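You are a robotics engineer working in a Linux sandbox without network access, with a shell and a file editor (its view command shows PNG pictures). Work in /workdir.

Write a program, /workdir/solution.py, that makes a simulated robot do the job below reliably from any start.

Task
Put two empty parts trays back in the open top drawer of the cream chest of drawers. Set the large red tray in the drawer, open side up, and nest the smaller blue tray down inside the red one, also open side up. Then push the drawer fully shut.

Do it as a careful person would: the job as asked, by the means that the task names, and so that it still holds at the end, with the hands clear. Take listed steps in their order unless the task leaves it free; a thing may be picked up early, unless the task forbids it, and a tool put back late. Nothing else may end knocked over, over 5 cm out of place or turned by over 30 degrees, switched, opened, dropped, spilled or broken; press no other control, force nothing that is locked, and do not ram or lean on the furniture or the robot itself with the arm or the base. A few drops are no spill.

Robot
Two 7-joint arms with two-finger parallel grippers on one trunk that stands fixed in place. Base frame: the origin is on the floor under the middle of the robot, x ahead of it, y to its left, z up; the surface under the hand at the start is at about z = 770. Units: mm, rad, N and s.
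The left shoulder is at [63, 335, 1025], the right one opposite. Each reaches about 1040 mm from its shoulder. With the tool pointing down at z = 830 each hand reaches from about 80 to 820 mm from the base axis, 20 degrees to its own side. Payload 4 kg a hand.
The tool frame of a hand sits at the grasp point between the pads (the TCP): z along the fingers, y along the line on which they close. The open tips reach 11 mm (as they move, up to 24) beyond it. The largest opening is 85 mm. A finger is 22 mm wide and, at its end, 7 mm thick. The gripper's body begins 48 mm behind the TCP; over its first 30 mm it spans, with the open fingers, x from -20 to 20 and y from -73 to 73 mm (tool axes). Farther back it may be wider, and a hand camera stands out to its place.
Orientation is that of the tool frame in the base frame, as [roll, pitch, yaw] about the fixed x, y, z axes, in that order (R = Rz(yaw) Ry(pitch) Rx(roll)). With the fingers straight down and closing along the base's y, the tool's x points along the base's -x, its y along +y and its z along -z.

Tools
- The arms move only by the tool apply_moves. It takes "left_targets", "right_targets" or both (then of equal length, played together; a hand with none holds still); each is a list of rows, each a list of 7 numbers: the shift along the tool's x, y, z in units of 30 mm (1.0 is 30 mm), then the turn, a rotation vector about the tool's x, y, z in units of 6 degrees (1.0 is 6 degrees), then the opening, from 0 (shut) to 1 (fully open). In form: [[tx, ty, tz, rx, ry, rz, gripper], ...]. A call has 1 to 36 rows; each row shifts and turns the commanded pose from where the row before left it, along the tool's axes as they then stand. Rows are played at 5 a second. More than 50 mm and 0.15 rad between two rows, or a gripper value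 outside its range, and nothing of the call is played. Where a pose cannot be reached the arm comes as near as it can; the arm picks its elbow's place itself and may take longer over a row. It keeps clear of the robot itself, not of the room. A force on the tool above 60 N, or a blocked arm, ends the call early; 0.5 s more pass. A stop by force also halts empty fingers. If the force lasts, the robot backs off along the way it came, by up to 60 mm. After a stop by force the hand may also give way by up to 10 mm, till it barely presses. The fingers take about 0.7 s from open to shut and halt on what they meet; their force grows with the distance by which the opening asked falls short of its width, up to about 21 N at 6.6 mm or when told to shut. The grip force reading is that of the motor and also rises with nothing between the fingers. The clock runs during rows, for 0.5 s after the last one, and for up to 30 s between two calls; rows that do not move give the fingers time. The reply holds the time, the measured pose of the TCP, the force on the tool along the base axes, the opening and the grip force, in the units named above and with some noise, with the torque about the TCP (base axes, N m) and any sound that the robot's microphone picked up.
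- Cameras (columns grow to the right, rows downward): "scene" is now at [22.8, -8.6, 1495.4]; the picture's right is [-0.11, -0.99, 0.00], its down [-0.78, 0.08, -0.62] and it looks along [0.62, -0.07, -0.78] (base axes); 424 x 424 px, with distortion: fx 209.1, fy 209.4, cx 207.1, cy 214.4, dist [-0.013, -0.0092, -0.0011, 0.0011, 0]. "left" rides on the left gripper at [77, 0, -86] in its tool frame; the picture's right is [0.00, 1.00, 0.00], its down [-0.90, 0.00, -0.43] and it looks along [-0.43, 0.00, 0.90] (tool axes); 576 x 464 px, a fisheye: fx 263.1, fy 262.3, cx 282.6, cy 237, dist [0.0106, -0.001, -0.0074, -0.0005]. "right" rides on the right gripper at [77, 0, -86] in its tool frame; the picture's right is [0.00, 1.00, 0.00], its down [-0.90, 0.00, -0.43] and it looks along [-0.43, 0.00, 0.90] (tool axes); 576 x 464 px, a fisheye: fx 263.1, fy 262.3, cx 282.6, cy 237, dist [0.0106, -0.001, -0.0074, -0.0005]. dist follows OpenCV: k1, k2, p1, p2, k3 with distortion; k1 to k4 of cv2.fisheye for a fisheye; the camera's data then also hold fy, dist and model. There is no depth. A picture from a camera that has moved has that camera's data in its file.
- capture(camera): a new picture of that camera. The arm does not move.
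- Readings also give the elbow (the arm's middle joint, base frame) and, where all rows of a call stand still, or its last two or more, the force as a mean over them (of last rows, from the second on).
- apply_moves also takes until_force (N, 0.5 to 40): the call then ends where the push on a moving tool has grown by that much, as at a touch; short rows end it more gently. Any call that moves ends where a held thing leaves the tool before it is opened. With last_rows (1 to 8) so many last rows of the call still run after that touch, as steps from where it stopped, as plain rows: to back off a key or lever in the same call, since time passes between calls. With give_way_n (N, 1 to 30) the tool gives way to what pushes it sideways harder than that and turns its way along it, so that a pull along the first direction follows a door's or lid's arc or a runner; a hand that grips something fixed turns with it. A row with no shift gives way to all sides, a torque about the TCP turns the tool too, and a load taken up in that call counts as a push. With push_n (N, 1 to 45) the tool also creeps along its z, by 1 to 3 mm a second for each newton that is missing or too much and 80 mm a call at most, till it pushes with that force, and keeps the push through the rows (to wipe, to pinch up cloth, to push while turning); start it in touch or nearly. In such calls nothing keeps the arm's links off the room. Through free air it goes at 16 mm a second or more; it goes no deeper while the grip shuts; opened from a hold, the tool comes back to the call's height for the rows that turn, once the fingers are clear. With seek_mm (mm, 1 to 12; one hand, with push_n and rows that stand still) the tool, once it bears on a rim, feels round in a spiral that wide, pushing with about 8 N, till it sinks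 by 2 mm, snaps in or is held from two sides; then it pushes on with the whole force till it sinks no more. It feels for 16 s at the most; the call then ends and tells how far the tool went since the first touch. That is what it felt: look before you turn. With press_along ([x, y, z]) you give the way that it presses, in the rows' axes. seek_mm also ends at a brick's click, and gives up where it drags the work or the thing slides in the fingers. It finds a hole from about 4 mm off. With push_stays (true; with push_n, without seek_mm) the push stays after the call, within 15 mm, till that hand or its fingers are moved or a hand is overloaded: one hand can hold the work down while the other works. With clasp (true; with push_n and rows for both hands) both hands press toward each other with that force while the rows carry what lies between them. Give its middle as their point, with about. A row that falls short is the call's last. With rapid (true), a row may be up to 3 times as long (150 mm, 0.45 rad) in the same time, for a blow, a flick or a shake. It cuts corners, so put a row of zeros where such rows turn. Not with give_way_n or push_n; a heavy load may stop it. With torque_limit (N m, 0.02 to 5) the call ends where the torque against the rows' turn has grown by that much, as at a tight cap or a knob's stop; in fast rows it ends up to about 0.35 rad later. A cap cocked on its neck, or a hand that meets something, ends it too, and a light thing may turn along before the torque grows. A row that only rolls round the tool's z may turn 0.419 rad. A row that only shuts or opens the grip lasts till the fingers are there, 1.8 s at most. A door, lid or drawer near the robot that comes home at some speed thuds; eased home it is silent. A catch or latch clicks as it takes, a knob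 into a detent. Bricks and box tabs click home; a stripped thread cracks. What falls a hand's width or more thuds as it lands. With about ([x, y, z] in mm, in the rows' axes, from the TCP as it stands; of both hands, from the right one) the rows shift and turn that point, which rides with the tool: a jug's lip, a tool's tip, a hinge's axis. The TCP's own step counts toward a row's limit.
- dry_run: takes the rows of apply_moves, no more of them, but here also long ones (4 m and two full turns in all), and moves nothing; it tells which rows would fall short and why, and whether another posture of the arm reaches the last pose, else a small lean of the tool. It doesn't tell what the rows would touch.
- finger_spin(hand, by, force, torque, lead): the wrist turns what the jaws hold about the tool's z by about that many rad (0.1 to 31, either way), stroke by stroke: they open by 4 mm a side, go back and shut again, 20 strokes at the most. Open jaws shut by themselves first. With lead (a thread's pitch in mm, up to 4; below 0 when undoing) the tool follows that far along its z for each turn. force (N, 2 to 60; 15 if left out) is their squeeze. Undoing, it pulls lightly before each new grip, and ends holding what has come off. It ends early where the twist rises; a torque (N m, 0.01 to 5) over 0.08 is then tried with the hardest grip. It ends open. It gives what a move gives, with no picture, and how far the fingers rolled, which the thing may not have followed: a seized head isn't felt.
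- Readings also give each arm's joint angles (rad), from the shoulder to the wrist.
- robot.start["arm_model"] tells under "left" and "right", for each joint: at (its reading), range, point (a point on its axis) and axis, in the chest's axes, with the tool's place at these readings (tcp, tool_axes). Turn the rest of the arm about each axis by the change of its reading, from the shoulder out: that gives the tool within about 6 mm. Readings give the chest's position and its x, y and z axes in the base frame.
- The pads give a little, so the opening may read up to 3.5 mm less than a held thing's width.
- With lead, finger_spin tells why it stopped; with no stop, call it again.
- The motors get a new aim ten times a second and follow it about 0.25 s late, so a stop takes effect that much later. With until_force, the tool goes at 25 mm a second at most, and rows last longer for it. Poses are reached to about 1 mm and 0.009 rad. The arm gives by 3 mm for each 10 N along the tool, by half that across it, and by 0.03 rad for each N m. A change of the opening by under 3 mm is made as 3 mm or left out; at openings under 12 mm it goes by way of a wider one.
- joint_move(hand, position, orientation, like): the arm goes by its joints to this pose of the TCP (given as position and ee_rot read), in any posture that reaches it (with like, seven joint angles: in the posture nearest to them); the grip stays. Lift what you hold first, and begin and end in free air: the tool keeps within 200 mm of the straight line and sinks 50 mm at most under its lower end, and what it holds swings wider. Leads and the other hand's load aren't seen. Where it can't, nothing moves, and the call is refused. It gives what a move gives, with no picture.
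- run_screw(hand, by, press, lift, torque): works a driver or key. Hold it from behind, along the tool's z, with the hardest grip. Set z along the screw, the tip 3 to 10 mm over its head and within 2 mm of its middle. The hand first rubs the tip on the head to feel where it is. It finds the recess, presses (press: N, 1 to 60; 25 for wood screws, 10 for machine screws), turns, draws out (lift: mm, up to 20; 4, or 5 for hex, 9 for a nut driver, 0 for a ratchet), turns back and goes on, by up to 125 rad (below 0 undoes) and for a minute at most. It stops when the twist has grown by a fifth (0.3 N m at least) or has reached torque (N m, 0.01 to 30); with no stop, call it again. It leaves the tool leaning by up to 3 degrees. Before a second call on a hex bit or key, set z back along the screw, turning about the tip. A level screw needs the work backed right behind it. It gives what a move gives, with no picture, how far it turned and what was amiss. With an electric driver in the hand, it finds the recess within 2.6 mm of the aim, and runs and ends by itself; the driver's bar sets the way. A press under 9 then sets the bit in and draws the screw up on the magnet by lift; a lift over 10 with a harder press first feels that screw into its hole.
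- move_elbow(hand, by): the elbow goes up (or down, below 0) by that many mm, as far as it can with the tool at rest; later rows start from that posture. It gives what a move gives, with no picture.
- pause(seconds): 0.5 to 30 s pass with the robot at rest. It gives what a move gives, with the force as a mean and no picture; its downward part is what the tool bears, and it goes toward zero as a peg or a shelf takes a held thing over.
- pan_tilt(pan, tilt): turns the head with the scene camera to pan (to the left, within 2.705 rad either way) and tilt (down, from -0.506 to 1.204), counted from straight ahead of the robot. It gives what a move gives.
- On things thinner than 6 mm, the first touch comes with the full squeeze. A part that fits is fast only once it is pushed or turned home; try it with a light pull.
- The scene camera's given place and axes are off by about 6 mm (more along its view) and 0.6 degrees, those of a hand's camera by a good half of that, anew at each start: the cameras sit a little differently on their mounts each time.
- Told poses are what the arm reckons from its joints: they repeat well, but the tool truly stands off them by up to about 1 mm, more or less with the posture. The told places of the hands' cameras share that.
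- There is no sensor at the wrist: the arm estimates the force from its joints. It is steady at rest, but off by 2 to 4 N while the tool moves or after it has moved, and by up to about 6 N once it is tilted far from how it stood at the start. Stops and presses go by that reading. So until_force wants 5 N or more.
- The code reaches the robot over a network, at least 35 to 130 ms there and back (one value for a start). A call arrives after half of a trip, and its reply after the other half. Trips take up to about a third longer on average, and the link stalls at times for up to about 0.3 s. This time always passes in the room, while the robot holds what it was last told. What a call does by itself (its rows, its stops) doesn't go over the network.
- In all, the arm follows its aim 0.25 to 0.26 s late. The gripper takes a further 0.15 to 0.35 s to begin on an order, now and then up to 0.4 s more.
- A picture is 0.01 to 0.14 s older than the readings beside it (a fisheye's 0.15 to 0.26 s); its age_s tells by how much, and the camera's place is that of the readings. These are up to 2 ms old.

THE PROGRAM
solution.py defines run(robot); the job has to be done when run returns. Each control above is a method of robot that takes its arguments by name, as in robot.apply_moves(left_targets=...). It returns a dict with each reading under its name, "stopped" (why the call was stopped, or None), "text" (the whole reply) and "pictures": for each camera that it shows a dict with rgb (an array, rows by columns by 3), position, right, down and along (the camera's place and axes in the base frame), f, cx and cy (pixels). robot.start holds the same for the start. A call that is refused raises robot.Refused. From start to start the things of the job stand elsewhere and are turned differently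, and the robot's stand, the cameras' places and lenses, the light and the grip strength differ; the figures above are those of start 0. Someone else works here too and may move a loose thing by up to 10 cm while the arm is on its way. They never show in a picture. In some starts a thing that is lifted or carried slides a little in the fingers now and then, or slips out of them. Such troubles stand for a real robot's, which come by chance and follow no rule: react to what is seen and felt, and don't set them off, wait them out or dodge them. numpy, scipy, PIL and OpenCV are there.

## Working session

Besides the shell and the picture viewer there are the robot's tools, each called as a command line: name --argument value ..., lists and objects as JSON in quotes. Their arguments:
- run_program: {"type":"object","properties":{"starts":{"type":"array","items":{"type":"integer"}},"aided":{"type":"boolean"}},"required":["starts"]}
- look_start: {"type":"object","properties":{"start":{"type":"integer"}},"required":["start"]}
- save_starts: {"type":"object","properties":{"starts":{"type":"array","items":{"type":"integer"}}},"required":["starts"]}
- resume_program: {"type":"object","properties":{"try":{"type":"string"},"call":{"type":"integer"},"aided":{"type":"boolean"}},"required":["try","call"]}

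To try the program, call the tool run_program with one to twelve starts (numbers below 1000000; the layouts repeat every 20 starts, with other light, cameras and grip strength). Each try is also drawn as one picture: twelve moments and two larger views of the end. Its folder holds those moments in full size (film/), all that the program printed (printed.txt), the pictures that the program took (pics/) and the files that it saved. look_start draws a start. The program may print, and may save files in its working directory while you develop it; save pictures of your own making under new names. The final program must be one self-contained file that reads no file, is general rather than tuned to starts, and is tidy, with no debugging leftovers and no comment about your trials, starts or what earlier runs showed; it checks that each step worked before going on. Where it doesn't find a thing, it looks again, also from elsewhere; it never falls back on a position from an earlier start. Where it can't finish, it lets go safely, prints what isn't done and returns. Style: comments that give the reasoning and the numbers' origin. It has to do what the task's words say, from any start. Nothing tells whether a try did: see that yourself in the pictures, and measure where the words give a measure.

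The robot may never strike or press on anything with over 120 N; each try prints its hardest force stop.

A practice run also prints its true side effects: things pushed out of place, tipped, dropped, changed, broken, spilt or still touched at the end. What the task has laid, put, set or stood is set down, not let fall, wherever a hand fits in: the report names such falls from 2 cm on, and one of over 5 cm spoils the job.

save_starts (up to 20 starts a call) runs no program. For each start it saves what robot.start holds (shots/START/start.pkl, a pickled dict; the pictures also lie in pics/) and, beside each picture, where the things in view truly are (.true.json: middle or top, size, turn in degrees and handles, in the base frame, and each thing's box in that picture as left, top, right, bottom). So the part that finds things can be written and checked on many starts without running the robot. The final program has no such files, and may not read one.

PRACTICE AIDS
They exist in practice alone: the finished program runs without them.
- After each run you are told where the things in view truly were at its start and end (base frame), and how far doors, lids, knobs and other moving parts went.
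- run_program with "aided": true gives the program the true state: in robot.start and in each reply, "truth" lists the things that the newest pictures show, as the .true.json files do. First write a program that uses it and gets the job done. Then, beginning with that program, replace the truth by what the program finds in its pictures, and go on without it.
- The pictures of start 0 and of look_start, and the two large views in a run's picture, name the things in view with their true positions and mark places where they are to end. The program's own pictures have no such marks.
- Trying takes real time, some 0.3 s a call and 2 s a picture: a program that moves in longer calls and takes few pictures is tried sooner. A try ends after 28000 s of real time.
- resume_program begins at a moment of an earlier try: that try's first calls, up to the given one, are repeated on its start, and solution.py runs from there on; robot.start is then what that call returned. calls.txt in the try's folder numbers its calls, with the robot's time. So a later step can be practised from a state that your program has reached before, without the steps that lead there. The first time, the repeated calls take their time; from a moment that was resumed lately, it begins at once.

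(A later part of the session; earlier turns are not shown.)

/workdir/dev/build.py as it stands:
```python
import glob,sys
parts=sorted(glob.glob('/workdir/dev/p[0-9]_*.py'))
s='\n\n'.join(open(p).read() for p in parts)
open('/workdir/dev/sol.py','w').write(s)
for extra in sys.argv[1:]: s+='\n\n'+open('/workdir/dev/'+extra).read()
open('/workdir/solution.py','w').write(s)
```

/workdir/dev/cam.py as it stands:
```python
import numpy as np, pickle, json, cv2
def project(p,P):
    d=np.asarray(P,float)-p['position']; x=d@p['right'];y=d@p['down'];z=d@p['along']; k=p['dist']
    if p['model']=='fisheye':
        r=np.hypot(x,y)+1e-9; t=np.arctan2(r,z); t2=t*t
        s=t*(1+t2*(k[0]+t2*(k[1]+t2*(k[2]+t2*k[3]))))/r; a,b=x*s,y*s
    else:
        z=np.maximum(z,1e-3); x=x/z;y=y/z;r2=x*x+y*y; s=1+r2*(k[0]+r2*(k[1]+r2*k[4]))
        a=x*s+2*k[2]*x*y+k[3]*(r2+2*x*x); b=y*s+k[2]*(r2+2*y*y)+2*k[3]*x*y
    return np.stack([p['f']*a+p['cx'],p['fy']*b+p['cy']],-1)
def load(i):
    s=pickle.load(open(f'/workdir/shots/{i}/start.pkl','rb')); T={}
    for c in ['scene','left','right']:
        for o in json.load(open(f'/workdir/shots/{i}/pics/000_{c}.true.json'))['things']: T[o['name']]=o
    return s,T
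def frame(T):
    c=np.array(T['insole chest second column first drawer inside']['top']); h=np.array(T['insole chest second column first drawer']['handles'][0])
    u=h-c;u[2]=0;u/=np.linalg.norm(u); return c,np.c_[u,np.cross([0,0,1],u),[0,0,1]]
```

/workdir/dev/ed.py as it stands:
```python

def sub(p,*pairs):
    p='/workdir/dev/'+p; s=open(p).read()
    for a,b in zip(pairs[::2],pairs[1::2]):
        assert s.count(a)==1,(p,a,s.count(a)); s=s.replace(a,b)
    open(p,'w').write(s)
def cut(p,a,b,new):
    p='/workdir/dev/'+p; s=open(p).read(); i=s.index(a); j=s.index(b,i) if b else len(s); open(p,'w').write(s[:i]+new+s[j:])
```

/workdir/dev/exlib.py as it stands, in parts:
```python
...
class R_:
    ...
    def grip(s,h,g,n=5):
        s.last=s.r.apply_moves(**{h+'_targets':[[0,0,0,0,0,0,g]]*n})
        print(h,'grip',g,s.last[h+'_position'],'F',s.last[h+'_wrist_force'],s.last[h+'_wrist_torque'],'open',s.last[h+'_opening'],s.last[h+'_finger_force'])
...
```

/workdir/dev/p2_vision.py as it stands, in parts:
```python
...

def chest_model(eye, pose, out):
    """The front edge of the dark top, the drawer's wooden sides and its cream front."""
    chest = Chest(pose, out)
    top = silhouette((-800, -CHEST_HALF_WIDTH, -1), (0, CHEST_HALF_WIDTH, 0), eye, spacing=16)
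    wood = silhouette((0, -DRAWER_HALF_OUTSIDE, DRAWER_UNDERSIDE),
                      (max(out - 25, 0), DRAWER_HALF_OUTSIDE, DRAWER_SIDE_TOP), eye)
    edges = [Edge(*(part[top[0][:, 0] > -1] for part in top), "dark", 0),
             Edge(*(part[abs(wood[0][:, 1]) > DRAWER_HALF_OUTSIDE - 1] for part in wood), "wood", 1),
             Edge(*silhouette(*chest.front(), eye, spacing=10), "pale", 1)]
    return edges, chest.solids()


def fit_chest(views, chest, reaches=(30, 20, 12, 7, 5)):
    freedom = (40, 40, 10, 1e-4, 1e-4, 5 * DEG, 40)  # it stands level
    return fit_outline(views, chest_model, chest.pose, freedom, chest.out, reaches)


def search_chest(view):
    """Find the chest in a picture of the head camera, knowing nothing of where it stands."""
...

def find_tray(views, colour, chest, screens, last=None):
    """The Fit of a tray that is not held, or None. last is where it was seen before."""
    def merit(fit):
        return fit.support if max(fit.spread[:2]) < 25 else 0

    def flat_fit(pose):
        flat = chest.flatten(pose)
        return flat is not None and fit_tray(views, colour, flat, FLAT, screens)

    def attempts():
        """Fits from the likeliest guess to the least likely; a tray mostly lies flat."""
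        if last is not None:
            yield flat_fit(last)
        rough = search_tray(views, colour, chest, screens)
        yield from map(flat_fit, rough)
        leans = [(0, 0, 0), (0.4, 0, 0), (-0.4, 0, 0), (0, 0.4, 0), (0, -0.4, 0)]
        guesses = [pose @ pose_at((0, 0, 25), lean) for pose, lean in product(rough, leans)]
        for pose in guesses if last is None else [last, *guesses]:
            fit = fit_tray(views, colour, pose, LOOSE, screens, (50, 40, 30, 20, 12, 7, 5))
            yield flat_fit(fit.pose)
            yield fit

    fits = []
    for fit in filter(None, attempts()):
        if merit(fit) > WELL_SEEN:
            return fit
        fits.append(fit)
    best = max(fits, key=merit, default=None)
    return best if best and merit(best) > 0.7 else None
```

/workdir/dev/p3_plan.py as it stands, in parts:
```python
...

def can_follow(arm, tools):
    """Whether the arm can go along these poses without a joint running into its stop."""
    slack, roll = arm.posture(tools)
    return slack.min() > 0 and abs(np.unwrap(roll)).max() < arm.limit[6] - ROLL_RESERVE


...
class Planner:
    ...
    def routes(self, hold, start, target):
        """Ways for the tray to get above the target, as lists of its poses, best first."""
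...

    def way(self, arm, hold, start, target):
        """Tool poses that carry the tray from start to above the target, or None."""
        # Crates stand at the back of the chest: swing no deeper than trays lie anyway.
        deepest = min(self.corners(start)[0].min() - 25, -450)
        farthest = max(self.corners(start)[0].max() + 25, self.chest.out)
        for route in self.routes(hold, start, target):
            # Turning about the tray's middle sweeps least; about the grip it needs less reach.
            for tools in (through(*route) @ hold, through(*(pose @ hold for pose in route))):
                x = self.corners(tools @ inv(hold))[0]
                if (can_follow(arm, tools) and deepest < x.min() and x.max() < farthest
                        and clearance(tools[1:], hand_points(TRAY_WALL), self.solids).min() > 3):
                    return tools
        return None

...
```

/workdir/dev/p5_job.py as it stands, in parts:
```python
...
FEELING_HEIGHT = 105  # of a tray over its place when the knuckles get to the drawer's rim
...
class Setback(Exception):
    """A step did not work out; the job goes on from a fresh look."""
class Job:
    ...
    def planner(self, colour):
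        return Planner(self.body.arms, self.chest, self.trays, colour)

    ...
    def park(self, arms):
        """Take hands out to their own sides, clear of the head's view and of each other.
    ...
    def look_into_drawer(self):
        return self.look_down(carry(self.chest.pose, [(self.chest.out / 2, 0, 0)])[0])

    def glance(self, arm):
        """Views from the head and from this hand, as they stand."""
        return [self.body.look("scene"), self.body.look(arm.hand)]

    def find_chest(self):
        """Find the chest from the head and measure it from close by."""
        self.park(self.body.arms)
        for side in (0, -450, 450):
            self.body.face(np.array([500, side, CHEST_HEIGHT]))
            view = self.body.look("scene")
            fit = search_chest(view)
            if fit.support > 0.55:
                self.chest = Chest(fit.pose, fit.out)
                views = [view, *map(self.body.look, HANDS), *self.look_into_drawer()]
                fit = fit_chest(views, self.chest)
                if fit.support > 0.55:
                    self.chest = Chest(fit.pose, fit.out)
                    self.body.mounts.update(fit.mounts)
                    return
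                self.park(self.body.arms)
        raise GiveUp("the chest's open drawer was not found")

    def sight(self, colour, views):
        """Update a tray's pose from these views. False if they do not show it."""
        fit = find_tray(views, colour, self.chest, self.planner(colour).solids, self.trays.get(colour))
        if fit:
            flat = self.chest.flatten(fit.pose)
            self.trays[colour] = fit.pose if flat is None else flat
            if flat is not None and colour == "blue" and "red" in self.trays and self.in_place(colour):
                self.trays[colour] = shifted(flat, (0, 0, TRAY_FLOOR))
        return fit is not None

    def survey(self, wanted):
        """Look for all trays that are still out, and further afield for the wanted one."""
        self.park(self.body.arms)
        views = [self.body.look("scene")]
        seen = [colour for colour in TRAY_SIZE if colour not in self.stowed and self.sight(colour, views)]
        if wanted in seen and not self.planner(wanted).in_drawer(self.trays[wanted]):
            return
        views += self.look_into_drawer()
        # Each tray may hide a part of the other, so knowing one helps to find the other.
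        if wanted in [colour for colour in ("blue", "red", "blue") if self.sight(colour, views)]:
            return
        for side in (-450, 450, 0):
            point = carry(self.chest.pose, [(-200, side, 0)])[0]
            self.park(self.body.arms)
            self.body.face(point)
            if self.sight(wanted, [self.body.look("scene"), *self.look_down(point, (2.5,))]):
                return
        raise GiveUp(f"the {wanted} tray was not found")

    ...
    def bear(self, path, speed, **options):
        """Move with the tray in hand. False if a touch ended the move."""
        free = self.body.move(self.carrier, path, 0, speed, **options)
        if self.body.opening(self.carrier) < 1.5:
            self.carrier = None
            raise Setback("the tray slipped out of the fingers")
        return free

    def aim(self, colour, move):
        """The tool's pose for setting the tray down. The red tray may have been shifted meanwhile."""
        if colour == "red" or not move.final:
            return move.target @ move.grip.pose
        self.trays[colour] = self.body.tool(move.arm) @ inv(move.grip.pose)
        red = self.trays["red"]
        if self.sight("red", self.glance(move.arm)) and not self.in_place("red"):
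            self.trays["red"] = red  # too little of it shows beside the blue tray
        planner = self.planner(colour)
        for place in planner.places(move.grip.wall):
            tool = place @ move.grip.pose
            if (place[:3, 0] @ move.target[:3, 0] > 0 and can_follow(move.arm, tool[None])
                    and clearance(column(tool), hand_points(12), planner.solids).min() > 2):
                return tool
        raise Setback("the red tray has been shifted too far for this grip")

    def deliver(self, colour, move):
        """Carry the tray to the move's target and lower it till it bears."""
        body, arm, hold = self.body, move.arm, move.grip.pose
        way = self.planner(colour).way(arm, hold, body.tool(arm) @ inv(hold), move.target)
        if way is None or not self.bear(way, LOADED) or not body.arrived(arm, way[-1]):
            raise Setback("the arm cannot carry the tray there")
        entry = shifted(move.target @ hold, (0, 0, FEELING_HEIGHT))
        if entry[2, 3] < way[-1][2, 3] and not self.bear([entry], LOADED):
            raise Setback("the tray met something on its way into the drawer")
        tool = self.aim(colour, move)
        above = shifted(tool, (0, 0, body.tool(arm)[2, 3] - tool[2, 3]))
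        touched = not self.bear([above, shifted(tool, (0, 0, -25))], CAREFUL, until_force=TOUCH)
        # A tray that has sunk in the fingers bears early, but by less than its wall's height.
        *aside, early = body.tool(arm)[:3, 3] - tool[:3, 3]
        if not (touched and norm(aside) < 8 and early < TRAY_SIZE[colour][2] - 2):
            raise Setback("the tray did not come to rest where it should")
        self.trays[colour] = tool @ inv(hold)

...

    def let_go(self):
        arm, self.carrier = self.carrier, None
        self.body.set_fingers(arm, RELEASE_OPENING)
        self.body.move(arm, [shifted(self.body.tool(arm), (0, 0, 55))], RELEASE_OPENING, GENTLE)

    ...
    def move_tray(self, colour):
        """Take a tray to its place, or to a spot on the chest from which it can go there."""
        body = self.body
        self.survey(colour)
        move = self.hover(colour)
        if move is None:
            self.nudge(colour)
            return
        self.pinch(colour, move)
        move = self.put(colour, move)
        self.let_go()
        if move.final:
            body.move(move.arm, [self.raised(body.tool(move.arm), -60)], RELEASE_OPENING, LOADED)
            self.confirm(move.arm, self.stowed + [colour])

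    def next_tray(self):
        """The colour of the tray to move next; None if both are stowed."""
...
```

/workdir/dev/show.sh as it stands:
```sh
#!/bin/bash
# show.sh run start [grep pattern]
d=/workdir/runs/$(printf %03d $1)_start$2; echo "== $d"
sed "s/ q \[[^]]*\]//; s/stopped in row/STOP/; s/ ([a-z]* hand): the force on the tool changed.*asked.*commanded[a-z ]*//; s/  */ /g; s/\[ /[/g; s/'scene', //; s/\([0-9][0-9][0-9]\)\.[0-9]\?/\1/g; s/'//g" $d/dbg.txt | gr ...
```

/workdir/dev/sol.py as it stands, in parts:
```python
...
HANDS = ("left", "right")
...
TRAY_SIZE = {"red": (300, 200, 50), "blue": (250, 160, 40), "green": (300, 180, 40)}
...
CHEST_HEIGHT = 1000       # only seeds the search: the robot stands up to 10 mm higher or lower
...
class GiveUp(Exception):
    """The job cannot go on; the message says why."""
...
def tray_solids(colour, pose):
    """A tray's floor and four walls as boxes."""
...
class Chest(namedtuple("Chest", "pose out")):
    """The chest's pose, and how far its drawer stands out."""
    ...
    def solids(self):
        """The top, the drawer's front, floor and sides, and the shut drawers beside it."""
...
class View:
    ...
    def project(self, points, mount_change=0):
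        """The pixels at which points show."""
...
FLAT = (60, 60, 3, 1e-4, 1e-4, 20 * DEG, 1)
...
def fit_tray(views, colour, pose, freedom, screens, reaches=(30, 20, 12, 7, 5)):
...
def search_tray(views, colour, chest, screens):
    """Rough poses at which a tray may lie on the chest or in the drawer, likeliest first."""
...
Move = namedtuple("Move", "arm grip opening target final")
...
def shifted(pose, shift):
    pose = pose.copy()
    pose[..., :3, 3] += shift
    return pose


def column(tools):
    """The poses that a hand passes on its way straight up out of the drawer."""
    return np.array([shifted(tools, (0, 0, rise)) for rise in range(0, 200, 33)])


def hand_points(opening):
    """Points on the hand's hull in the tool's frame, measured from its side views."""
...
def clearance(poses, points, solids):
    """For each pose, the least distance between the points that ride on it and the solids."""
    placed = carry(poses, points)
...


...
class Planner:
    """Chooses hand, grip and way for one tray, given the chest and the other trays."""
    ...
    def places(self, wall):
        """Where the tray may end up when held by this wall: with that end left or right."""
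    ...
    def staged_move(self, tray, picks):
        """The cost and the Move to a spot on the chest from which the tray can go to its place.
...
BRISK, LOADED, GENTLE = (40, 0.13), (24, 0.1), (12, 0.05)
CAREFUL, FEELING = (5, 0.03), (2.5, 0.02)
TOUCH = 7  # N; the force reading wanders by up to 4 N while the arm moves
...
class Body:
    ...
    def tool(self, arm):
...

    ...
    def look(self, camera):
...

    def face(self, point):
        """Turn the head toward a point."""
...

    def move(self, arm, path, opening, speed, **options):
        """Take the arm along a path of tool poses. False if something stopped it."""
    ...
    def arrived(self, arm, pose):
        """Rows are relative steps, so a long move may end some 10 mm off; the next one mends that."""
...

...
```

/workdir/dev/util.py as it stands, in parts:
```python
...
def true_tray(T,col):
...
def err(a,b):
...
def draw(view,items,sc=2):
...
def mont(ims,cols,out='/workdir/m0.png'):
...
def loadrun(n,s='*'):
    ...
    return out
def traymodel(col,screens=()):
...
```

View /workdir/m0.png

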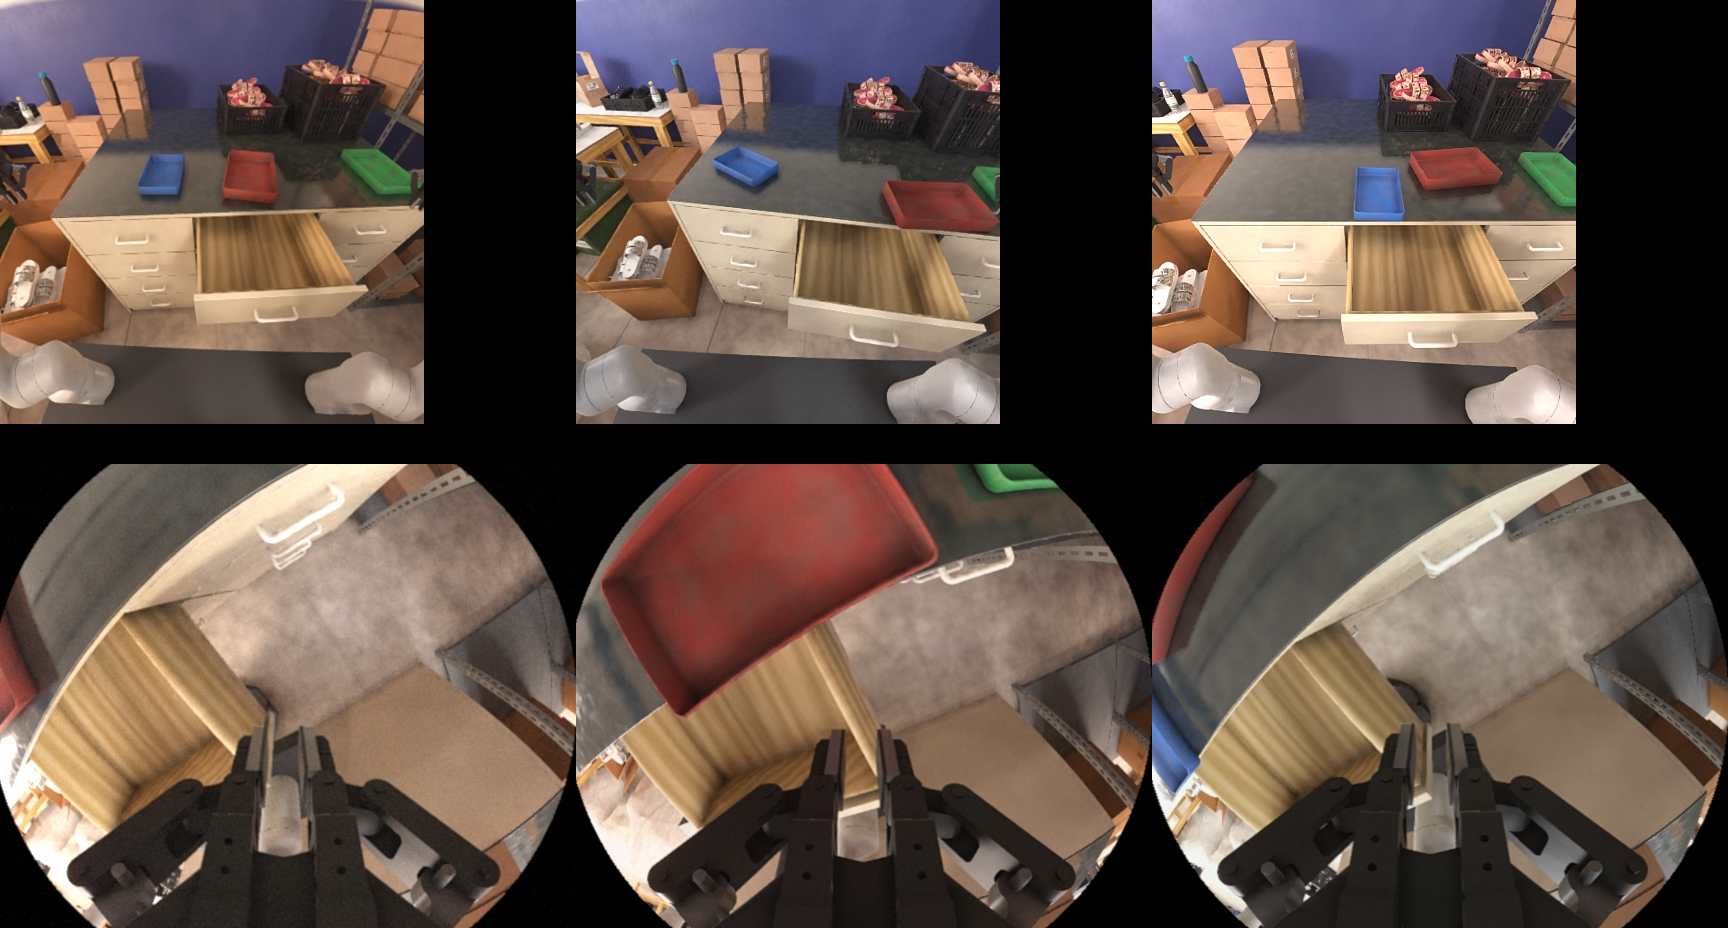

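```bash
cd /workdir && cat > /tmp/e.py <<'E'
import sys; sys.path.insert(0,'/workdir/dev')
from ed import *
cut('p5_job.py','    def find_chest(self):','    def sight(','''    def find_chest(self):
        """Look round with the head for the chest and the trays; measure the chest from close by."""
        body, around = self.body, []
        self.park(body.arms)
        for side in (-450, 450, 0):
            body.face(np.array([500, side, CHEST_HEIGHT]))
            around.append(body.look("scene"))
        for view in reversed(around):
            fit = search_chest(view)
            if fit.support > CHEST_SEEN:
                self.chest = Chest(fit.pose, fit.out)
                fit = fit_chest([view, *map(body.look, HANDS), *self.look_into_drawer()], self.chest)
            if fit.support > CHEST_SEEN:
                self.chest = Chest(fit.pose, fit.out)
                body.mounts.update(fit.mounts)
                for colour in TRAY_SIZE:
                    self.sight(colour, around)
                return
        raise GiveUp("the chest's open drawer was not found")

''')
sub('p2_vision.py','''def chest_model(eye''','''CHEST_SEEN = 0.55  # support from which a fit is believed: the true one has about 0.8, false ones 0.2


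def chest_model(eye''')
sub('p3_plan.py','''def can_follow(arm, tools):''','''def can_follow(arm, tools, least_slack=0):''',
'return slack.min() > 0 and','return slack.min() > least_slack and',
'def way(self, arm, hold, start, target):','def way(self, arm, hold, start, target, slacks=(0,)):',
'        for route in self.routes(hold, start, target):','        for slack, route in product(slacks, self.routes(hold, start, target)):',
'if (can_follow(arm, tools) and','if (can_follow(arm, tools, slack) and')
sub('p5_job.py','''        way = self.planner(colour).way(arm, hold, body.tool(arm) @ inv(hold), move.target)
''','''        # The grip lies a few mm off the plan, which near full reach is 0.1 rad at the elbow.
        way = self.planner(colour).way(arm, hold, body.tool(arm) @ inv(hold), move.target, (0, -0.15))
''')
E
python3 /tmp/e.py; for s in 20 21 22 23 24 25 26 27 28 29 30 31; do dev/show.sh 15 $s "find red" 100 | tail -4 | cut -d']' -f2- | tr '\n' '|'; echo; done
```

```text
 at [384 -166 803] yaw -86 tilt 0.0 sup 1.00| at [382 -166 805] yaw -86 tilt 0.0 sup 0.81| at [382 -166 804 ] yaw -86 tilt 0.0 sup 0.99| at [381 -169 799] yaw -86 tilt 0.0 sup 0.99|
 at [405 -137 786] yaw -84 tilt 0.0 sup 0.99| at [404 -139 787] yaw -84 tilt 0.0 sup 0.91| at [405 -138 786] yaw -84 tilt 0.0 sup 0.96| at [405 -137 783] yaw -84 tilt 0.0 sup 1.00|
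 at [339 -84.4 801] yaw -97 tilt 0.0 sup 0.99| at [338 -80.7 801] yaw -97 tilt 0.0 sup 0.83| at [338 -81. 801] yaw -97 tilt 0.0 sup 0.97| at [340 -80.1 801] yaw -97 tilt 0.0 sup 0.99|
 at [382 -197 788] yaw -87 tilt 0.0 sup 1.00| at [383 -197 789] yaw -87 tilt 0.0 sup 0.84| at [382 -197 790] yaw -87 tilt 0.0 sup 0.99| at [378 -195 789] yaw -87 tilt 0.0 sup 1.00|
 at [377 -201 788] yaw -87 tilt 0.0 sup 0.99| at [370 -197 786] yaw -87 tilt 0.0 sup 0.98| at [369 -199 789] yaw -87 tilt 0.0 sup 0.99| at [373 -188 788] yaw -87 tilt 0.0 sup 1.00|
 at [394 -116 794] yaw -93 tilt 0.0 sup 1.00| None| at [392 -110 795] yaw -93 tilt 0.0 sup 0.98| at [391 -110 794] yaw -93 tilt 0.0 sup 1.00|
 at [660 -414 788] yaw -48 tilt 0.0 sup 1.00| at [668 -401 770] yaw -48 tilt 21.6 sup 0.85| at [660 -413 789 ] yaw -48 tilt 0.0 sup 0.96| at [661 -413 787] yaw -48 tilt 0.0 sup 0.96|
 at [695 -419 790 ] yaw -47 tilt 0.0 sup 0.99| None| at [696 -415 790] yaw -47 tilt 0.0 sup 0.92| at [695 -420 789] yaw -47 tilt 0.0 sup 0.97|
 at [401 -2.9 798] yaw 89 tilt 0.0 sup 0.99| at [401 1.2 794] yaw 89 tilt 1.6 sup 0.83| at [399 1.8 797 ] yaw 89 tilt 0.0 sup 0.95| at [399 1.9 796] yaw 89 tilt 0.0 sup 1.00|
 at [395 -180 795] yaw 97 tilt 0.0 sup 1.00| at [400 -182 796] yaw 97 tilt 0.0 sup 0.96| at [399 -183 797] yaw 97 tilt 0.0 sup 0.99| at [396 -175 796] yaw 97 tilt 0.0 sup 1.00|
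 at [414 -157 802 ] yaw 94 tilt 0.0 sup 0.99| at [414 -158 803] yaw 95 tilt 0.0 sup 0.90| at [414 -158 801] yaw 95 tilt 0.0 sup 0.99| at [414 -157 802] yaw 94 tilt 0.0 sup 0.99|
 at [373 -284 789] yaw -97 tilt 0.0 sup 1.00| None| at [377 -280 790] yaw -97 tilt 0.0 sup 0.94| at [377 -279 790] yaw -98 tilt 0.0 sup 0.96|
```

```bash
cd /workdir && cat > /tmp/e.py <<'E'
import sys; sys.path.insert(0,'/workdir/dev')
from ed import *
sub('p2_vision.py','''def find_tray(views, colour, chest, screens, last=None):
    """The Fit of a tray that is not held, or None. last is where it was seen before."""''',
'''def find_tray(views, colour, chest, screens, last=None, may_lean=True):
    """The Fit of a tray that is not held, or None. last is where it was seen before."""''',
'''        yield from map(flat_fit, rough)
''','''        yield from map(flat_fit, rough)
        if not may_lean:
            return
''')
sub('p5_job.py','def sight(self, colour, views):','def sight(self, colour, views, may_lean=True):',
'self.planner(colour).solids, self.trays.get(colour))','self.planner(colour).solids, self.trays.get(colour), may_lean)',
'''        """Look for all trays that are still out, and further afield for the wanted one."""''',
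'''        """Look for all trays from the head, and further afield for the wanted one."""''',
'if colour not in self.stowed and self.sight(colour, views)]','if self.sight(colour, views)]',
'''        self.survey(colour)
''','''        self.survey(colour)
        if colour != self.next_tray():  # the look has changed what is to be done
            return
''')
cut('p5_job.py','    def aim(self','    def let_go','''    def aim_into_red(self, move, overview):
        """The tool's pose for nesting the blue tray. The red one may have been shifted meanwhile."""
        self.trays["blue"] = self.body.tool(move.arm) @ inv(move.grip.pose)
        self.sight("red", [overview], may_lean=False)
        planner = self.planner("blue")
        for place in planner.places(move.grip.wall):
            tool = place @ move.grip.pose
            if (place[:3, 0] @ move.target[:3, 0] > 0 and can_follow(move.arm, tool[None])
                    and clearance(column(tool), hand_points(12), planner.solids).min() > 2):
                return tool
        raise Setback("the red tray has been shifted too far for this grip")

    def deliver(self, colour, move):
        """Carry the tray to the move's target and lower it till it bears."""
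        body, arm, hold = self.body, move.arm, move.grip.pose
        # The grip lies a few mm off the plan, which near full reach is 0.1 rad at the elbow.
        way = self.planner(colour).way(arm, hold, body.tool(arm) @ inv(hold), move.target, (0, -0.15))
        if way is None or not self.bear(way, LOADED) or not body.arrived(arm, way[-1]):
            raise Setback("the arm cannot carry the tray there")
        tool = self.aim_into_red(move, body.look("scene")) if colour == "blue" and move.final else move.target @ hold
        entry = shifted(tool, (0, 0, FEELING_HEIGHT))
        if entry[2, 3] < way[-1][2, 3] and not self.bear([entry], LOADED):
            raise Setback("the tray met something on its way into the drawer")
        if colour == "blue" and move.final: self.glance(arm)
        above = shifted(tool, (0, 0, body.tool(arm)[2, 3] - tool[2, 3]))
        touched = not self.bear([above, shifted(tool, (0, 0, -25))], CAREFUL, until_force=TOUCH)
        # A tray that has sunk in the fingers bears early, but by less than its wall's height.
        *aside, early = body.tool(arm)[:3, 3] - tool[:3, 3]
        if not (touched and norm(aside) < 8 and early < TRAY_SIZE[colour][2] - 2):
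            raise Setback("the tray did not come to rest where it should")
        self.trays[colour] = tool @ inv(hold)

    def put(self, colour, move):
        """Set the held tray down; if its way is barred, by another Move. Gives the one that worked.

        The last choice is a spot on the chest, which frees the hand for a good look.
        """
        for plan in (Planner.next_move, lambda *job: Planner.staged_move(*job)[1]):
            try:
                self.deliver(colour, move)
                return move
            except Setback as setback:
                if not self.carrier:
                    raise
                print(f"Planning anew: {setback}.")
                tray = self.body.tool(move.arm) @ inv(move.grip.pose)
                move = plan(self.planner(colour), tray, [(0, move.arm, move.grip, 0)])
                if move is None:
                    raise
        self.deliver(colour, move)
        return move

''')
E
python3 /tmp/e.py; python3 dev/build.py hook.py
```

```text
(no output)
```

run_program --starts '[5,6,7,11,13,15]' --aided true

```text
start 5: the program ran to its end; ended at 168 s after 73 calls; force stops 0; side effects: none; picture: runs/016_start5/film.png
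truly, at the start (base frame, mm): reject tray middle [721.0, -201.0, 1033.0], turned 128.0 degrees; insole chest second column first drawer inside top [437.0, -42.0, 780.0], turned 177.0 degrees; strap tray middle [692.0, 265.0, 1028.0], turned -57.0 degrees; insole chest second column first drawer middle [409.0, -40.0, 839.0], slid to 300.0 (shut 0.0, open 420.0); passed sample tray middle [654.0, -598.0, 1028.0], turned 177.0 degrees
truly, at the end (base frame, mm): reject tray middle [647.0, -82.0, 805.0], turned 87.0 degrees; strap tray middle [651.0, -89.0, 804.0], turned -93.0 degrees; insole chest second column first drawer middle [708.0, -59.0, 839.0], slid to -0.0 (shut 0.0, open 420.0); passed sample tray middle [654.0, -598.0, 1028.0], turned 177.0 degrees; insole chest third column first drawer middle [679.0, -546.0, 839.0], slid to 0.0 (shut 0.0, open 420.0)
truly, parts that move: insole chest second column first drawer slides from 0 (shut) to 420 (open) mm: 300 at the start, -0 to 300 on the way, -0 at the end; insole chest third column first drawer slides from 0 (shut) to 420 (open) mm: 0 at the start, 0 to 0 on the way, 0 at the end; insole chest second column second drawer slides from 0 (shut) to 420 (open) mm: 0 at the start, 0 to 0 on the way, 0 at the end; insole chest first column first drawer slides from 0 (shut) to 420 (open) mm: 0 at the start, 0 to 0 on the way, 0 at the end; insole chest first column second drawer slides from 0 (shut) to 420 (open) mm: 0 at the start, 0 to 0 on the way, 0 at the end
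Done: the trays are nested in the drawer, and the drawer is shut.

start 6: the program ran to its end; ended at 199 s after 89 calls; force stops 0; side effects: none; picture: runs/016_start6/film.png
truly, at the start (base frame, mm): reject tray middle [810.0, -237.0, 1034.0], turned -49.0 degrees; insole chest second column first drawer inside top [711.0, -337.0, 782.0], turned -138.0 degrees; strap tray middle [573.0, 294.0, 1029.0], turned 172.0 degrees; insole chest second column first drawer middle [690.0, -355.0, 840.0], slid to 300.0 (shut 0.0, open 420.0)
truly, at the end (base frame, mm): strap tray middle [874.0, -209.0, 805.0], turned 133.0 degrees; insole chest second column first drawer middle [914.0, -155.0, 840.0], slid to -0.0 (shut 0.0, open 420.0)
truly, parts that move: insole chest second column first drawer slides from 0 (shut) to 420 (open) mm: 300 at the start, -0 to 300 on the way, -0 at the end; insole chest first column first drawer slides from 0 (shut) to 420 (open) mm: 0 at the start, 0 to 0 on the way, 0 at the end; insole chest second column second drawer slides from 0 (shut) to 420 (open) mm: 0 at the start, 0 to 0 on the way, 0 at the end; insole chest first column second drawer slides from 0 (shut) to 420 (open) mm: 0 at the start, 0 to 0 on the way, 0 at the end
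Done: the trays are nested in the drawer, and the drawer is shut.

start 7: the program ran to its end; ended at 219 s after 99 calls; force stops 0; side effects: none; picture: runs/016_start7/film.png
truly, at the start (base frame, mm): reject tray middle [763.0, -78.0, 1024.0], turned -165.0 degrees; insole chest second column first drawer inside top [675.0, -336.0, 771.0], turned -137.0 degrees; strap tray middle [441.0, 173.0, 1019.0], turned -54.0 degrees; insole chest second column first drawer middle [655.0, -355.0, 829.0], slid to 300.0 (shut 0.0, open 420.0)
truly, at the end (base frame, mm): reject tray middle [845.0, -206.0, 796.0], turned 133.0 degrees; strap tray middle [837.0, -206.0, 795.0], turned -46.0 degrees; insole chest second column first drawer middle [873.0, -149.0, 829.0], slid to -0.0 (shut 0.0, open 420.0)
truly, parts that move: insole chest second column first drawer slides from 0 (shut) to 420 (open) mm: 300 at the start, -0 to 300 on the way, -0 at the end; insole chest first column first drawer slides from 0 (shut) to 420 (open) mm: 0 at the start, 0 to 0 on the way, 0 at the end; insole chest second column second drawer slides from 0 (shut) to 420 (open) mm: 0 at the start, 0 to 0 on the way, 0 at the end; insole chest first column second drawer slides from 0 (shut) to 420 (open) mm: 0 at the start, 0 to 0 on the way, 0 at the end
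Trying again: the tray slipped out of the fingers.
Trying again: the tray slipped out of the fingers.
Done: the trays are nested in the drawer, and the drawer is shut.

start 11: the program ran to its end; ended at 209 s after 100 calls; force stops 0; side effects: none; picture: runs/016_start11/film.png
truly, at the start (base frame, mm): reject tray middle [574.0, -505.0, 1016.0], turned 89.0 degrees; insole chest second column first drawer inside top [469.0, -273.0, 763.0], turned 173.0 degrees; strap tray middle [810.0, 194.0, 1011.0], turned 54.0 degrees; insole chest second column first drawer middle [441.0, -270.0, 822.0], slid to 300.0 (shut 0.0, open 420.0)
truly, at the end (base frame, mm): reject tray middle [673.0, -326.0, 788.0], turned 83.0 degrees; strap tray middle [667.0, -338.0, 787.0], turned 84.0 degrees; insole chest second column first drawer middle [739.0, -306.0, 822.0], slid to -0.0 (shut 0.0, open 420.0); passed sample tray middle [651.0, -857.0, 1011.0], turned 173.0 degrees
truly, parts that move: insole chest second column first drawer slides from 0 (shut) to 420 (open) mm: 300 at the start, -0 to 300 on the way, -0 at the end; insole chest second column second drawer slides from 0 (shut) to 420 (open) mm: 0 at the start, 0 to 0 on the way, 0 at the end; insole chest first column first drawer slides from 0 (shut) to 420 (open) mm: 0 at the start, 0 to 0 on the way, 0 at the end; insole chest first column second drawer slides from 0 (shut) to 420 (open) mm: 0 at the start, 0 to 0 on the way, 0 at the end
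Done: the trays are nested in the drawer, and the drawer is shut.

start 13: the program ran to its end; ended at 269 s after 121 calls; force stops 0; side effects: none; picture: runs/016_start13/film.png
truly, at the start (base frame, mm): reject tray middle [717.0, -167.0, 1023.0], turned -166.0 degrees; insole chest second column first drawer inside top [489.0, -245.0, 770.0], turned 178.0 degrees; strap tray middle [903.0, 227.0, 1018.0], turned 48.0 degrees; insole chest second column first drawer middle [461.0, -244.0, 829.0], slid to 300.0 (shut 0.0, open 420.0)
truly, at the end (base frame, mm): reject tray middle [696.0, -273.0, 795.0], turned 88.0 degrees; strap tray middle [688.0, -280.0, 794.0], turned 88.0 degrees; insole chest second column first drawer middle [761.0, -255.0, 829.0], slid to -0.0 (shut 0.0, open 420.0); passed sample tray middle [722.0, -706.0, 1018.0], turned 178.0 degrees
truly, parts that move: insole chest second column first drawer slides from 0 (shut) to 420 (open) mm: 300 at the start, -0 to 300 on the way, -0 at the end; insole chest second column second drawer slides from 0 (shut) to 420 (open) mm: 0 at the start, 0 to 0 on the way, 0 at the end; insole chest first column first drawer slides from 0 (shut) to 420 (open) mm: 0 at the start, 0 to 0 on the way, 0 at the end; insole chest first column second drawer slides from 0 (shut) to 420 (open) mm: 0 at the start, 0 to 0 on the way, 0 at the end
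Trying again: the tray slipped out of the fingers.
Done: the trays are nested in the drawer, and the drawer is shut.

start 15: the program ran to its end; ended at 181 s after 80 calls; force stops 0; side effects: none; picture: runs/016_start15/film.png
truly, at the start (base frame, mm): reject tray middle [788.0, -282.0, 1020.0], turned 162.0 degrees; insole chest second column first drawer inside top [476.0, -190.0, 767.0], turned -178.0 degrees; strap tray middle [607.0, 273.0, 1015.0], turned 108.0 degrees; insole chest second column first drawer middle [447.0, -191.0, 825.0], slid to 300.0 (shut 0.0, open 420.0)
truly, at the end (base frame, mm): reject tray middle [686.0, -207.0, 792.0], turned 93.0 degrees; strap tray middle [681.0, -215.0, 791.0], turned 92.0 degrees; insole chest second column first drawer middle [747.0, -178.0, 825.0], slid to -0.0 (shut 0.0, open 420.0); passed sample tray middle [750.0, -748.0, 1015.0], turned -178.0 degrees
truly, parts that move: insole chest second column first drawer slides from 0 (shut) to 420 (open) mm: 300 at the start, -0 to 300 on the way, -0 at the end; insole chest first column first drawer slides from 0 (shut) to 420 (open) mm: 0 at the start, 0 to 0 on the way, 0 at the end
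Done: the trays are nested in the drawer, and the drawer is shut.
```

```bash
cd /workdir && grep -h "green \['scene', 's" runs/016_start*/dbg.txt | cut -c1-150; for s in 7 13; do dev/show.sh 16 $s "PLAN|SETBACK|thud|left the" 100; done; cat > dev/t17.py <<'E'
from util import *
rng=np.random.default_rng(0)
for s in (5,6,7,11,13,15):
    V=loadrun(16,s); ks=sorted(V)
    T0={}
    for k in ks[:8]: T0.update(V[k].truth)
    f=search_chest(V[ks[2]]); f=fit_chest([V[k] for k in ks[2:7]],Chest(f.pose,f.out)); ch=Chest(f.pose,f.out)
    for k in ks[7:]: V[k].mount=f.mounts[V[k].camera]
    o,sc,h=[V[k] for k in ks[-7:-4]]
    red=true_tray(V[ks[-3]].truth,'red'); 
    bl=true_tray(h.truth,'blue'); bo=true_tray(o.truth,'blue')
    print(s,[v.camera for v in (o,sc,h)])
    o.screens=o.screens+tray_solids('blue',bo); sc.screens=sc.screens+tray_solids('blue',bl); h.screens=h.screens+tray_solids('blue',bl)
    for name,vs in (('o',[o]),('o+h',[o,h]),('s+h',[sc,h]),('o+s+h',[o,sc,h])):
        out=[]
        for d in (0,25,60):
            a=rng.uniform(0,7); t=time.time(); r=find_tray(vs,'red',ch,ch.solids(),shifted(red,(d*np.cos(a),d*np.sin(a),0)),False)
            out.append('None' if r is None else '%s %.2f sp%.0f'%(err(r.pose,red)[[0,1,3]],r.support,max(r.spread[:2])))
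        print('  ',name,' | '.join(out),'%.1fs'%(time.time()-t))
    if s in(6,11): 
        ims=[draw(v,[(traymodel('red',ch.solids()),red,0)],1.5) for v in (o,sc,h)] if s==6 else ims+[draw(v,[(traymodel('red',ch.solids()),red,0)],1.5) for v in (o,sc,h)]
mont(ims,3)
E
python3 dev/t17.py; python3 -c "
import cv2; i=cv2.imread('m0.png'); cv2.imwrite('m0.png',cv2.resize(i,None,fx=.6,fy=.6,interpolation=cv2.INTER_AREA))"
```

```text
find green ['scene', 'scene', 'scene'] None
find green ['scene', 'scene', 'scene'] at [ 734.  -710.9 1011.7] yaw 179 tilt 0.0 ERR [12.  -4.9 -6.3] yaw 1.2 truetilt 0 sup 1.00
find green ['scene', 'scene', 'scene'] at [ 713.  -713.6 1016.3] yaw -176 tilt 0.0 ERR [-37.   34.4   1.3] yaw 1.7 truetilt 0 sup 0.95
find green ['scene', 'scene', 'scene'] at [ 667.1 -597.  1025. ] yaw 178 tilt 0.0 ERR [13.1  1.  -3. ] yaw 0.8 truetilt 0 sup 0.99
find green ['scene', 'scene', 'scene'] None
find green ['scene', 'scene', 'scene'] None
== /workdir/runs/016_start7
PLAN red right w2 lean0 s0 op44 final (129,24,90)
PLAN blue right w2 lean10 s-19 op44 final (134,21,89)
 #49 t103 r 36 [358 235 1100] F [-0.2 0.1 -1. ] op 0.0 STOP 6 (right hand): the held thing left the 
SETBACK the tray slipped out of the fingers
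PLAN blue right w2 lean10 s-19 op44 final (135,19,90)
 #62 t129 r 36 [446 133 1098] F [-0.4 -1.2 -0.1] op 0.0 STOP 11 (right hand): the held thing left th
SETBACK the tray slipped out of the fingers
PLAN blue right w2 lean10 s0 op44 final (135,19,89)
== /workdir/runs/016_start13
PLAN red right w0 lean0 s0 op44 final (129,23,-90)
 #33 t72 r 10 [402 -117 919] F [0.4 0. -1.7] op 0.0 STOP 9 (right hand): the held thing left the too
SETBACK the tray slipped out of the fingers
PLAN red left w2 lean0 s0 op44 final (129,23,89)
PLAN blue left w0 lean30 s0 op44 spot (-124,-280,89)
PLAN blue left w0 lean30 s0 op44 spot (-124,-320,89)
PLAN blue left w0 lean20 s0 op44 spot (-125,-360,89)
PLAN blue left w2 lean10 s0 op44 final (137,29,89)
5 ['scene', 'scene', 'left']
   o None | None | None 0.3s
   o+h [-1.8  5.7 -0.6] 0.99 sp3 | [-1.8  5.7 -0.6] 0.99 sp3 | None 0.3s
   s+h [-2.1  5.8 -0.6] 0.76 sp3 | [-2.2  5.8 -0.6] 0.76 sp3 | None 0.2s
   o+s+h [-1.8  5.7 -0.6] 0.85 sp3 | [-1.8  5.6 -0.6] 0.85 sp3 | None 0.5s
6 ['scene', 'scene', 'right']
   o [-3.6 -6.1  0.9] 0.98 sp20 | [-1.7 -4.8  1. ] 0.98 sp20 | [-3.2 -5.6  0.9] 0.98 sp20 0.3s
   o+h None | None | None 0.4s
   s+h None | None | None 0.3s
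   o+s+h None | None | None 0.6s
7 ['scene', 'scene', 'right']
   o [5.4 6.8 0.8] 0.96 sp20 | [8.2 7.7 0.8] 0.96 sp20 | None 0.3s
   o+h [-5.4  1.3  0.2] 0.96 sp3 | [-5.4  1.3  0.2] 0.97 sp3 | None 0.3s
   s+h [-5.5  1.1  0.1] 0.78 sp3 | [-5.5  1.2  0.1] 0.78 sp3 | None 0.4s
   o+s+h [-5.4  1.3  0.2] 0.86 sp3 | [-5.4  1.3  0.2] 0.86 sp3 | [10.2  1.4  0.2] 0.73 sp19 0.6s
11 ['scene', 'scene', 'left']
   o [-7.3  7.8  0.5] 1.00 sp13 | [-7.6  6.6  0.5] 1.00 sp13 | None 0.2s
   o+h [-0.3  3.6  0.4] 0.84 sp3 | [-0.3  3.7  0.4] 0.84 sp3 | [-0.2  3.7  0.4] 0.96 sp3 0.1s
   s+h [0.5 3.2 0.3] 0.76 sp3 | [0.5 3.3 0.3] 0.74 sp3 | None 0.3s
   o+s+h [-0.3  3.6  0.4] 0.81 sp3 | [-0.2  3.6  0.4] 0.81 sp3 | None 0.4s
13 ['scene', 'scene', 'left']
   o [-2.   7.  -0.3] 0.97 sp13 | [-2.7  6.  -0.4] 1.00 sp13 | [-0.7 20.9 -8. ] 0.80 sp12 0.2s
   o+h [ 1.1  1.6 -0.7] 0.99 sp3 | [ 1.1  1.5 -0.7] 0.99 sp3 | [ 1.1  1.7 -0.7] 0.99 sp3 0.3s
   s+h [ 1.4  1.2 -0.7] 0.98 sp3 | [ 1.4  1.2 -0.7] 0.98 sp3 | None 0.3s
   o+s+h [ 1.1  1.6 -0.7] 0.97 sp3 | [ 1.1  1.6 -0.7] 0.97 sp3 | [ 1.1  1.5 -0.7] 0.97 sp3 0.1s
15 ['scene', 'scene', 'left']
   o [-3.7  5.1 -1. ] 0.93 sp12 | [-2.8  5.3 -1.1] 0.93 sp12 | None 0.3s
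   o+h [-0.5  3.7 -0.8] 0.97 sp3 | [-0.4  3.8 -0.8] 0.97 sp3 | None 0.3s
   s+h [-0.2  3.6 -0.8] 0.96 sp3 | [-0.2  3.5 -0.8] 0.96 sp3 | None 0.3s
   o+s+h [-0.5  3.7 -0.8] 0.95 sp3 | [-0.5  3.7 -0.8] 0.95 sp3 | None 0.4s
```

View /workdir/m0.png

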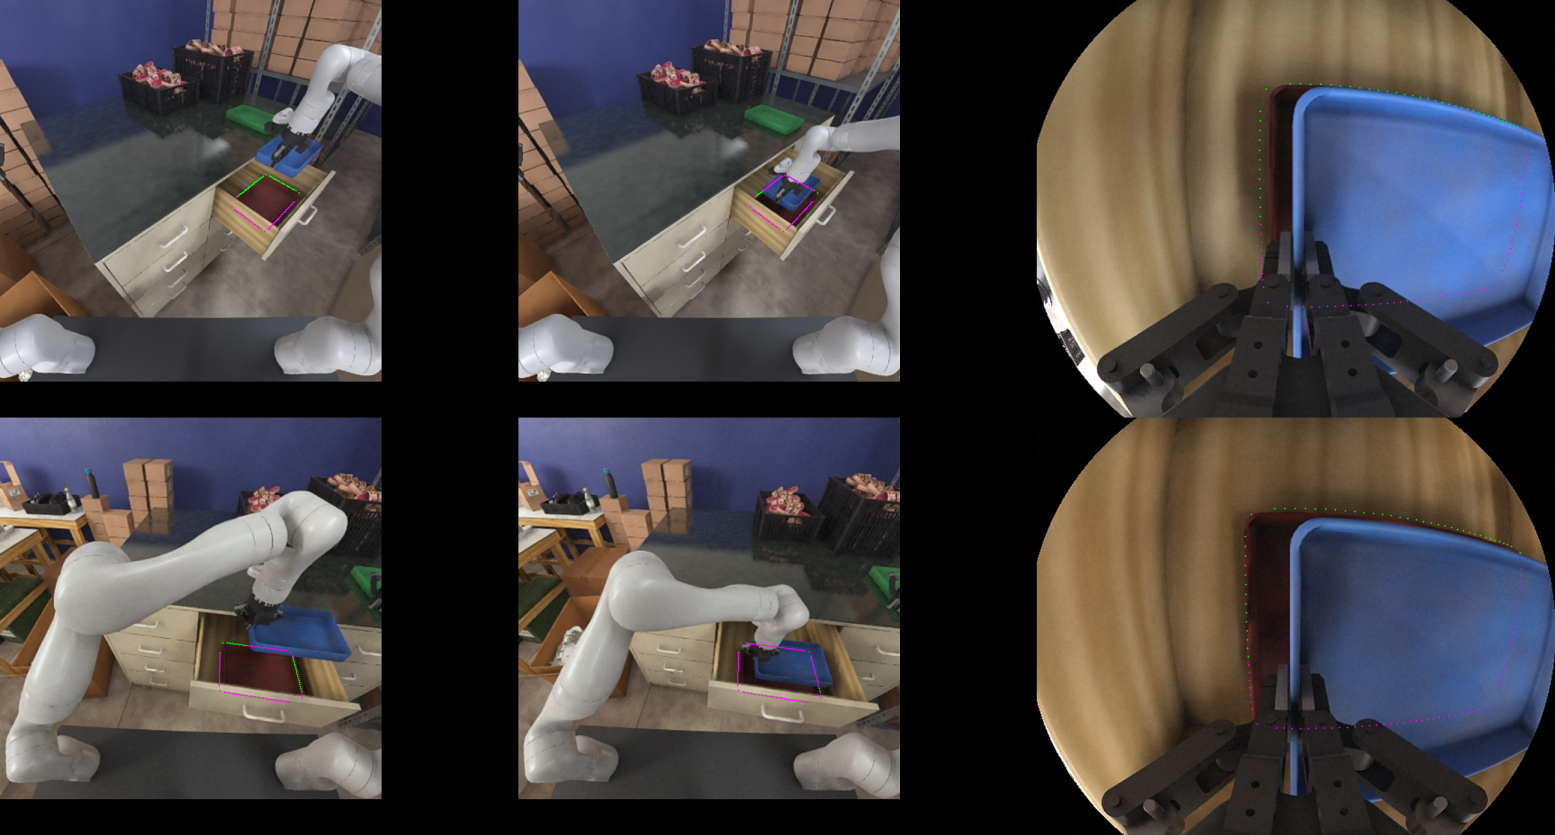

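```bash
cd /workdir && cat > dev/t18.py <<'E'
from util import *
ims=[]
for s in (6,7,11,15):
    V=loadrun(16,s); ks=sorted(V)
    f=search_chest(V[ks[2]]); f=fit_chest([V[k] for k in ks[2:7]],Chest(f.pose,f.out)); ch=Chest(f.pose,f.out)
    vs=[V[k] for k in ks[:3]]; g=true_tray(V[ks[2]].truth,'green'); print(V[ks[2]].truth['passed sample tray']['size'],(inv(ch.pose)@g)[:3,3])
    for p in search_tray(vs,'green',ch,ch.solids()):
        r=fit_tray(vs,'green',p,FLAT,ch.solids()); print(s,err(p,g),err(r.pose,g),r.support,r.spread[:2])
    v=vs[0]; c=v.project(g[None,:3,3])[0].astype(int); im=draw(v,[(traymodel('green'),r.pose,0)],4); sl=np.s_[max(c[1]-45,0)*4:(c[1]+45)*4,max(c[0]-55,0)*4:(c[0]+55)*4]
    ims+=[im[sl],cv2.cvtColor(cv2.resize((v.channels['green']*255).astype(np.uint8),None,fx=4,fy=4),cv2.COLOR_GRAY2BGR)[sl]]
mont(ims[::2]+ims[1::2],4)
E
python3 dev/t18.py
```

```text
Traceback (most recent call last):
  File "/workdir/dev/t18.py", line 6, in <module>
    vs=[V[k] for k in ks[:3]]; g=true_tray(V[ks[2]].truth,'green'); print(V[ks[2]].truth['passed sample tray']['size'],(inv(ch.pose)@g)[:3,3])
                                                                          ~~~~~~~~~~~~~~^^^^^^^^^^^^^^^^^^^^^^
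KeyError: 'passed sample tray'
```

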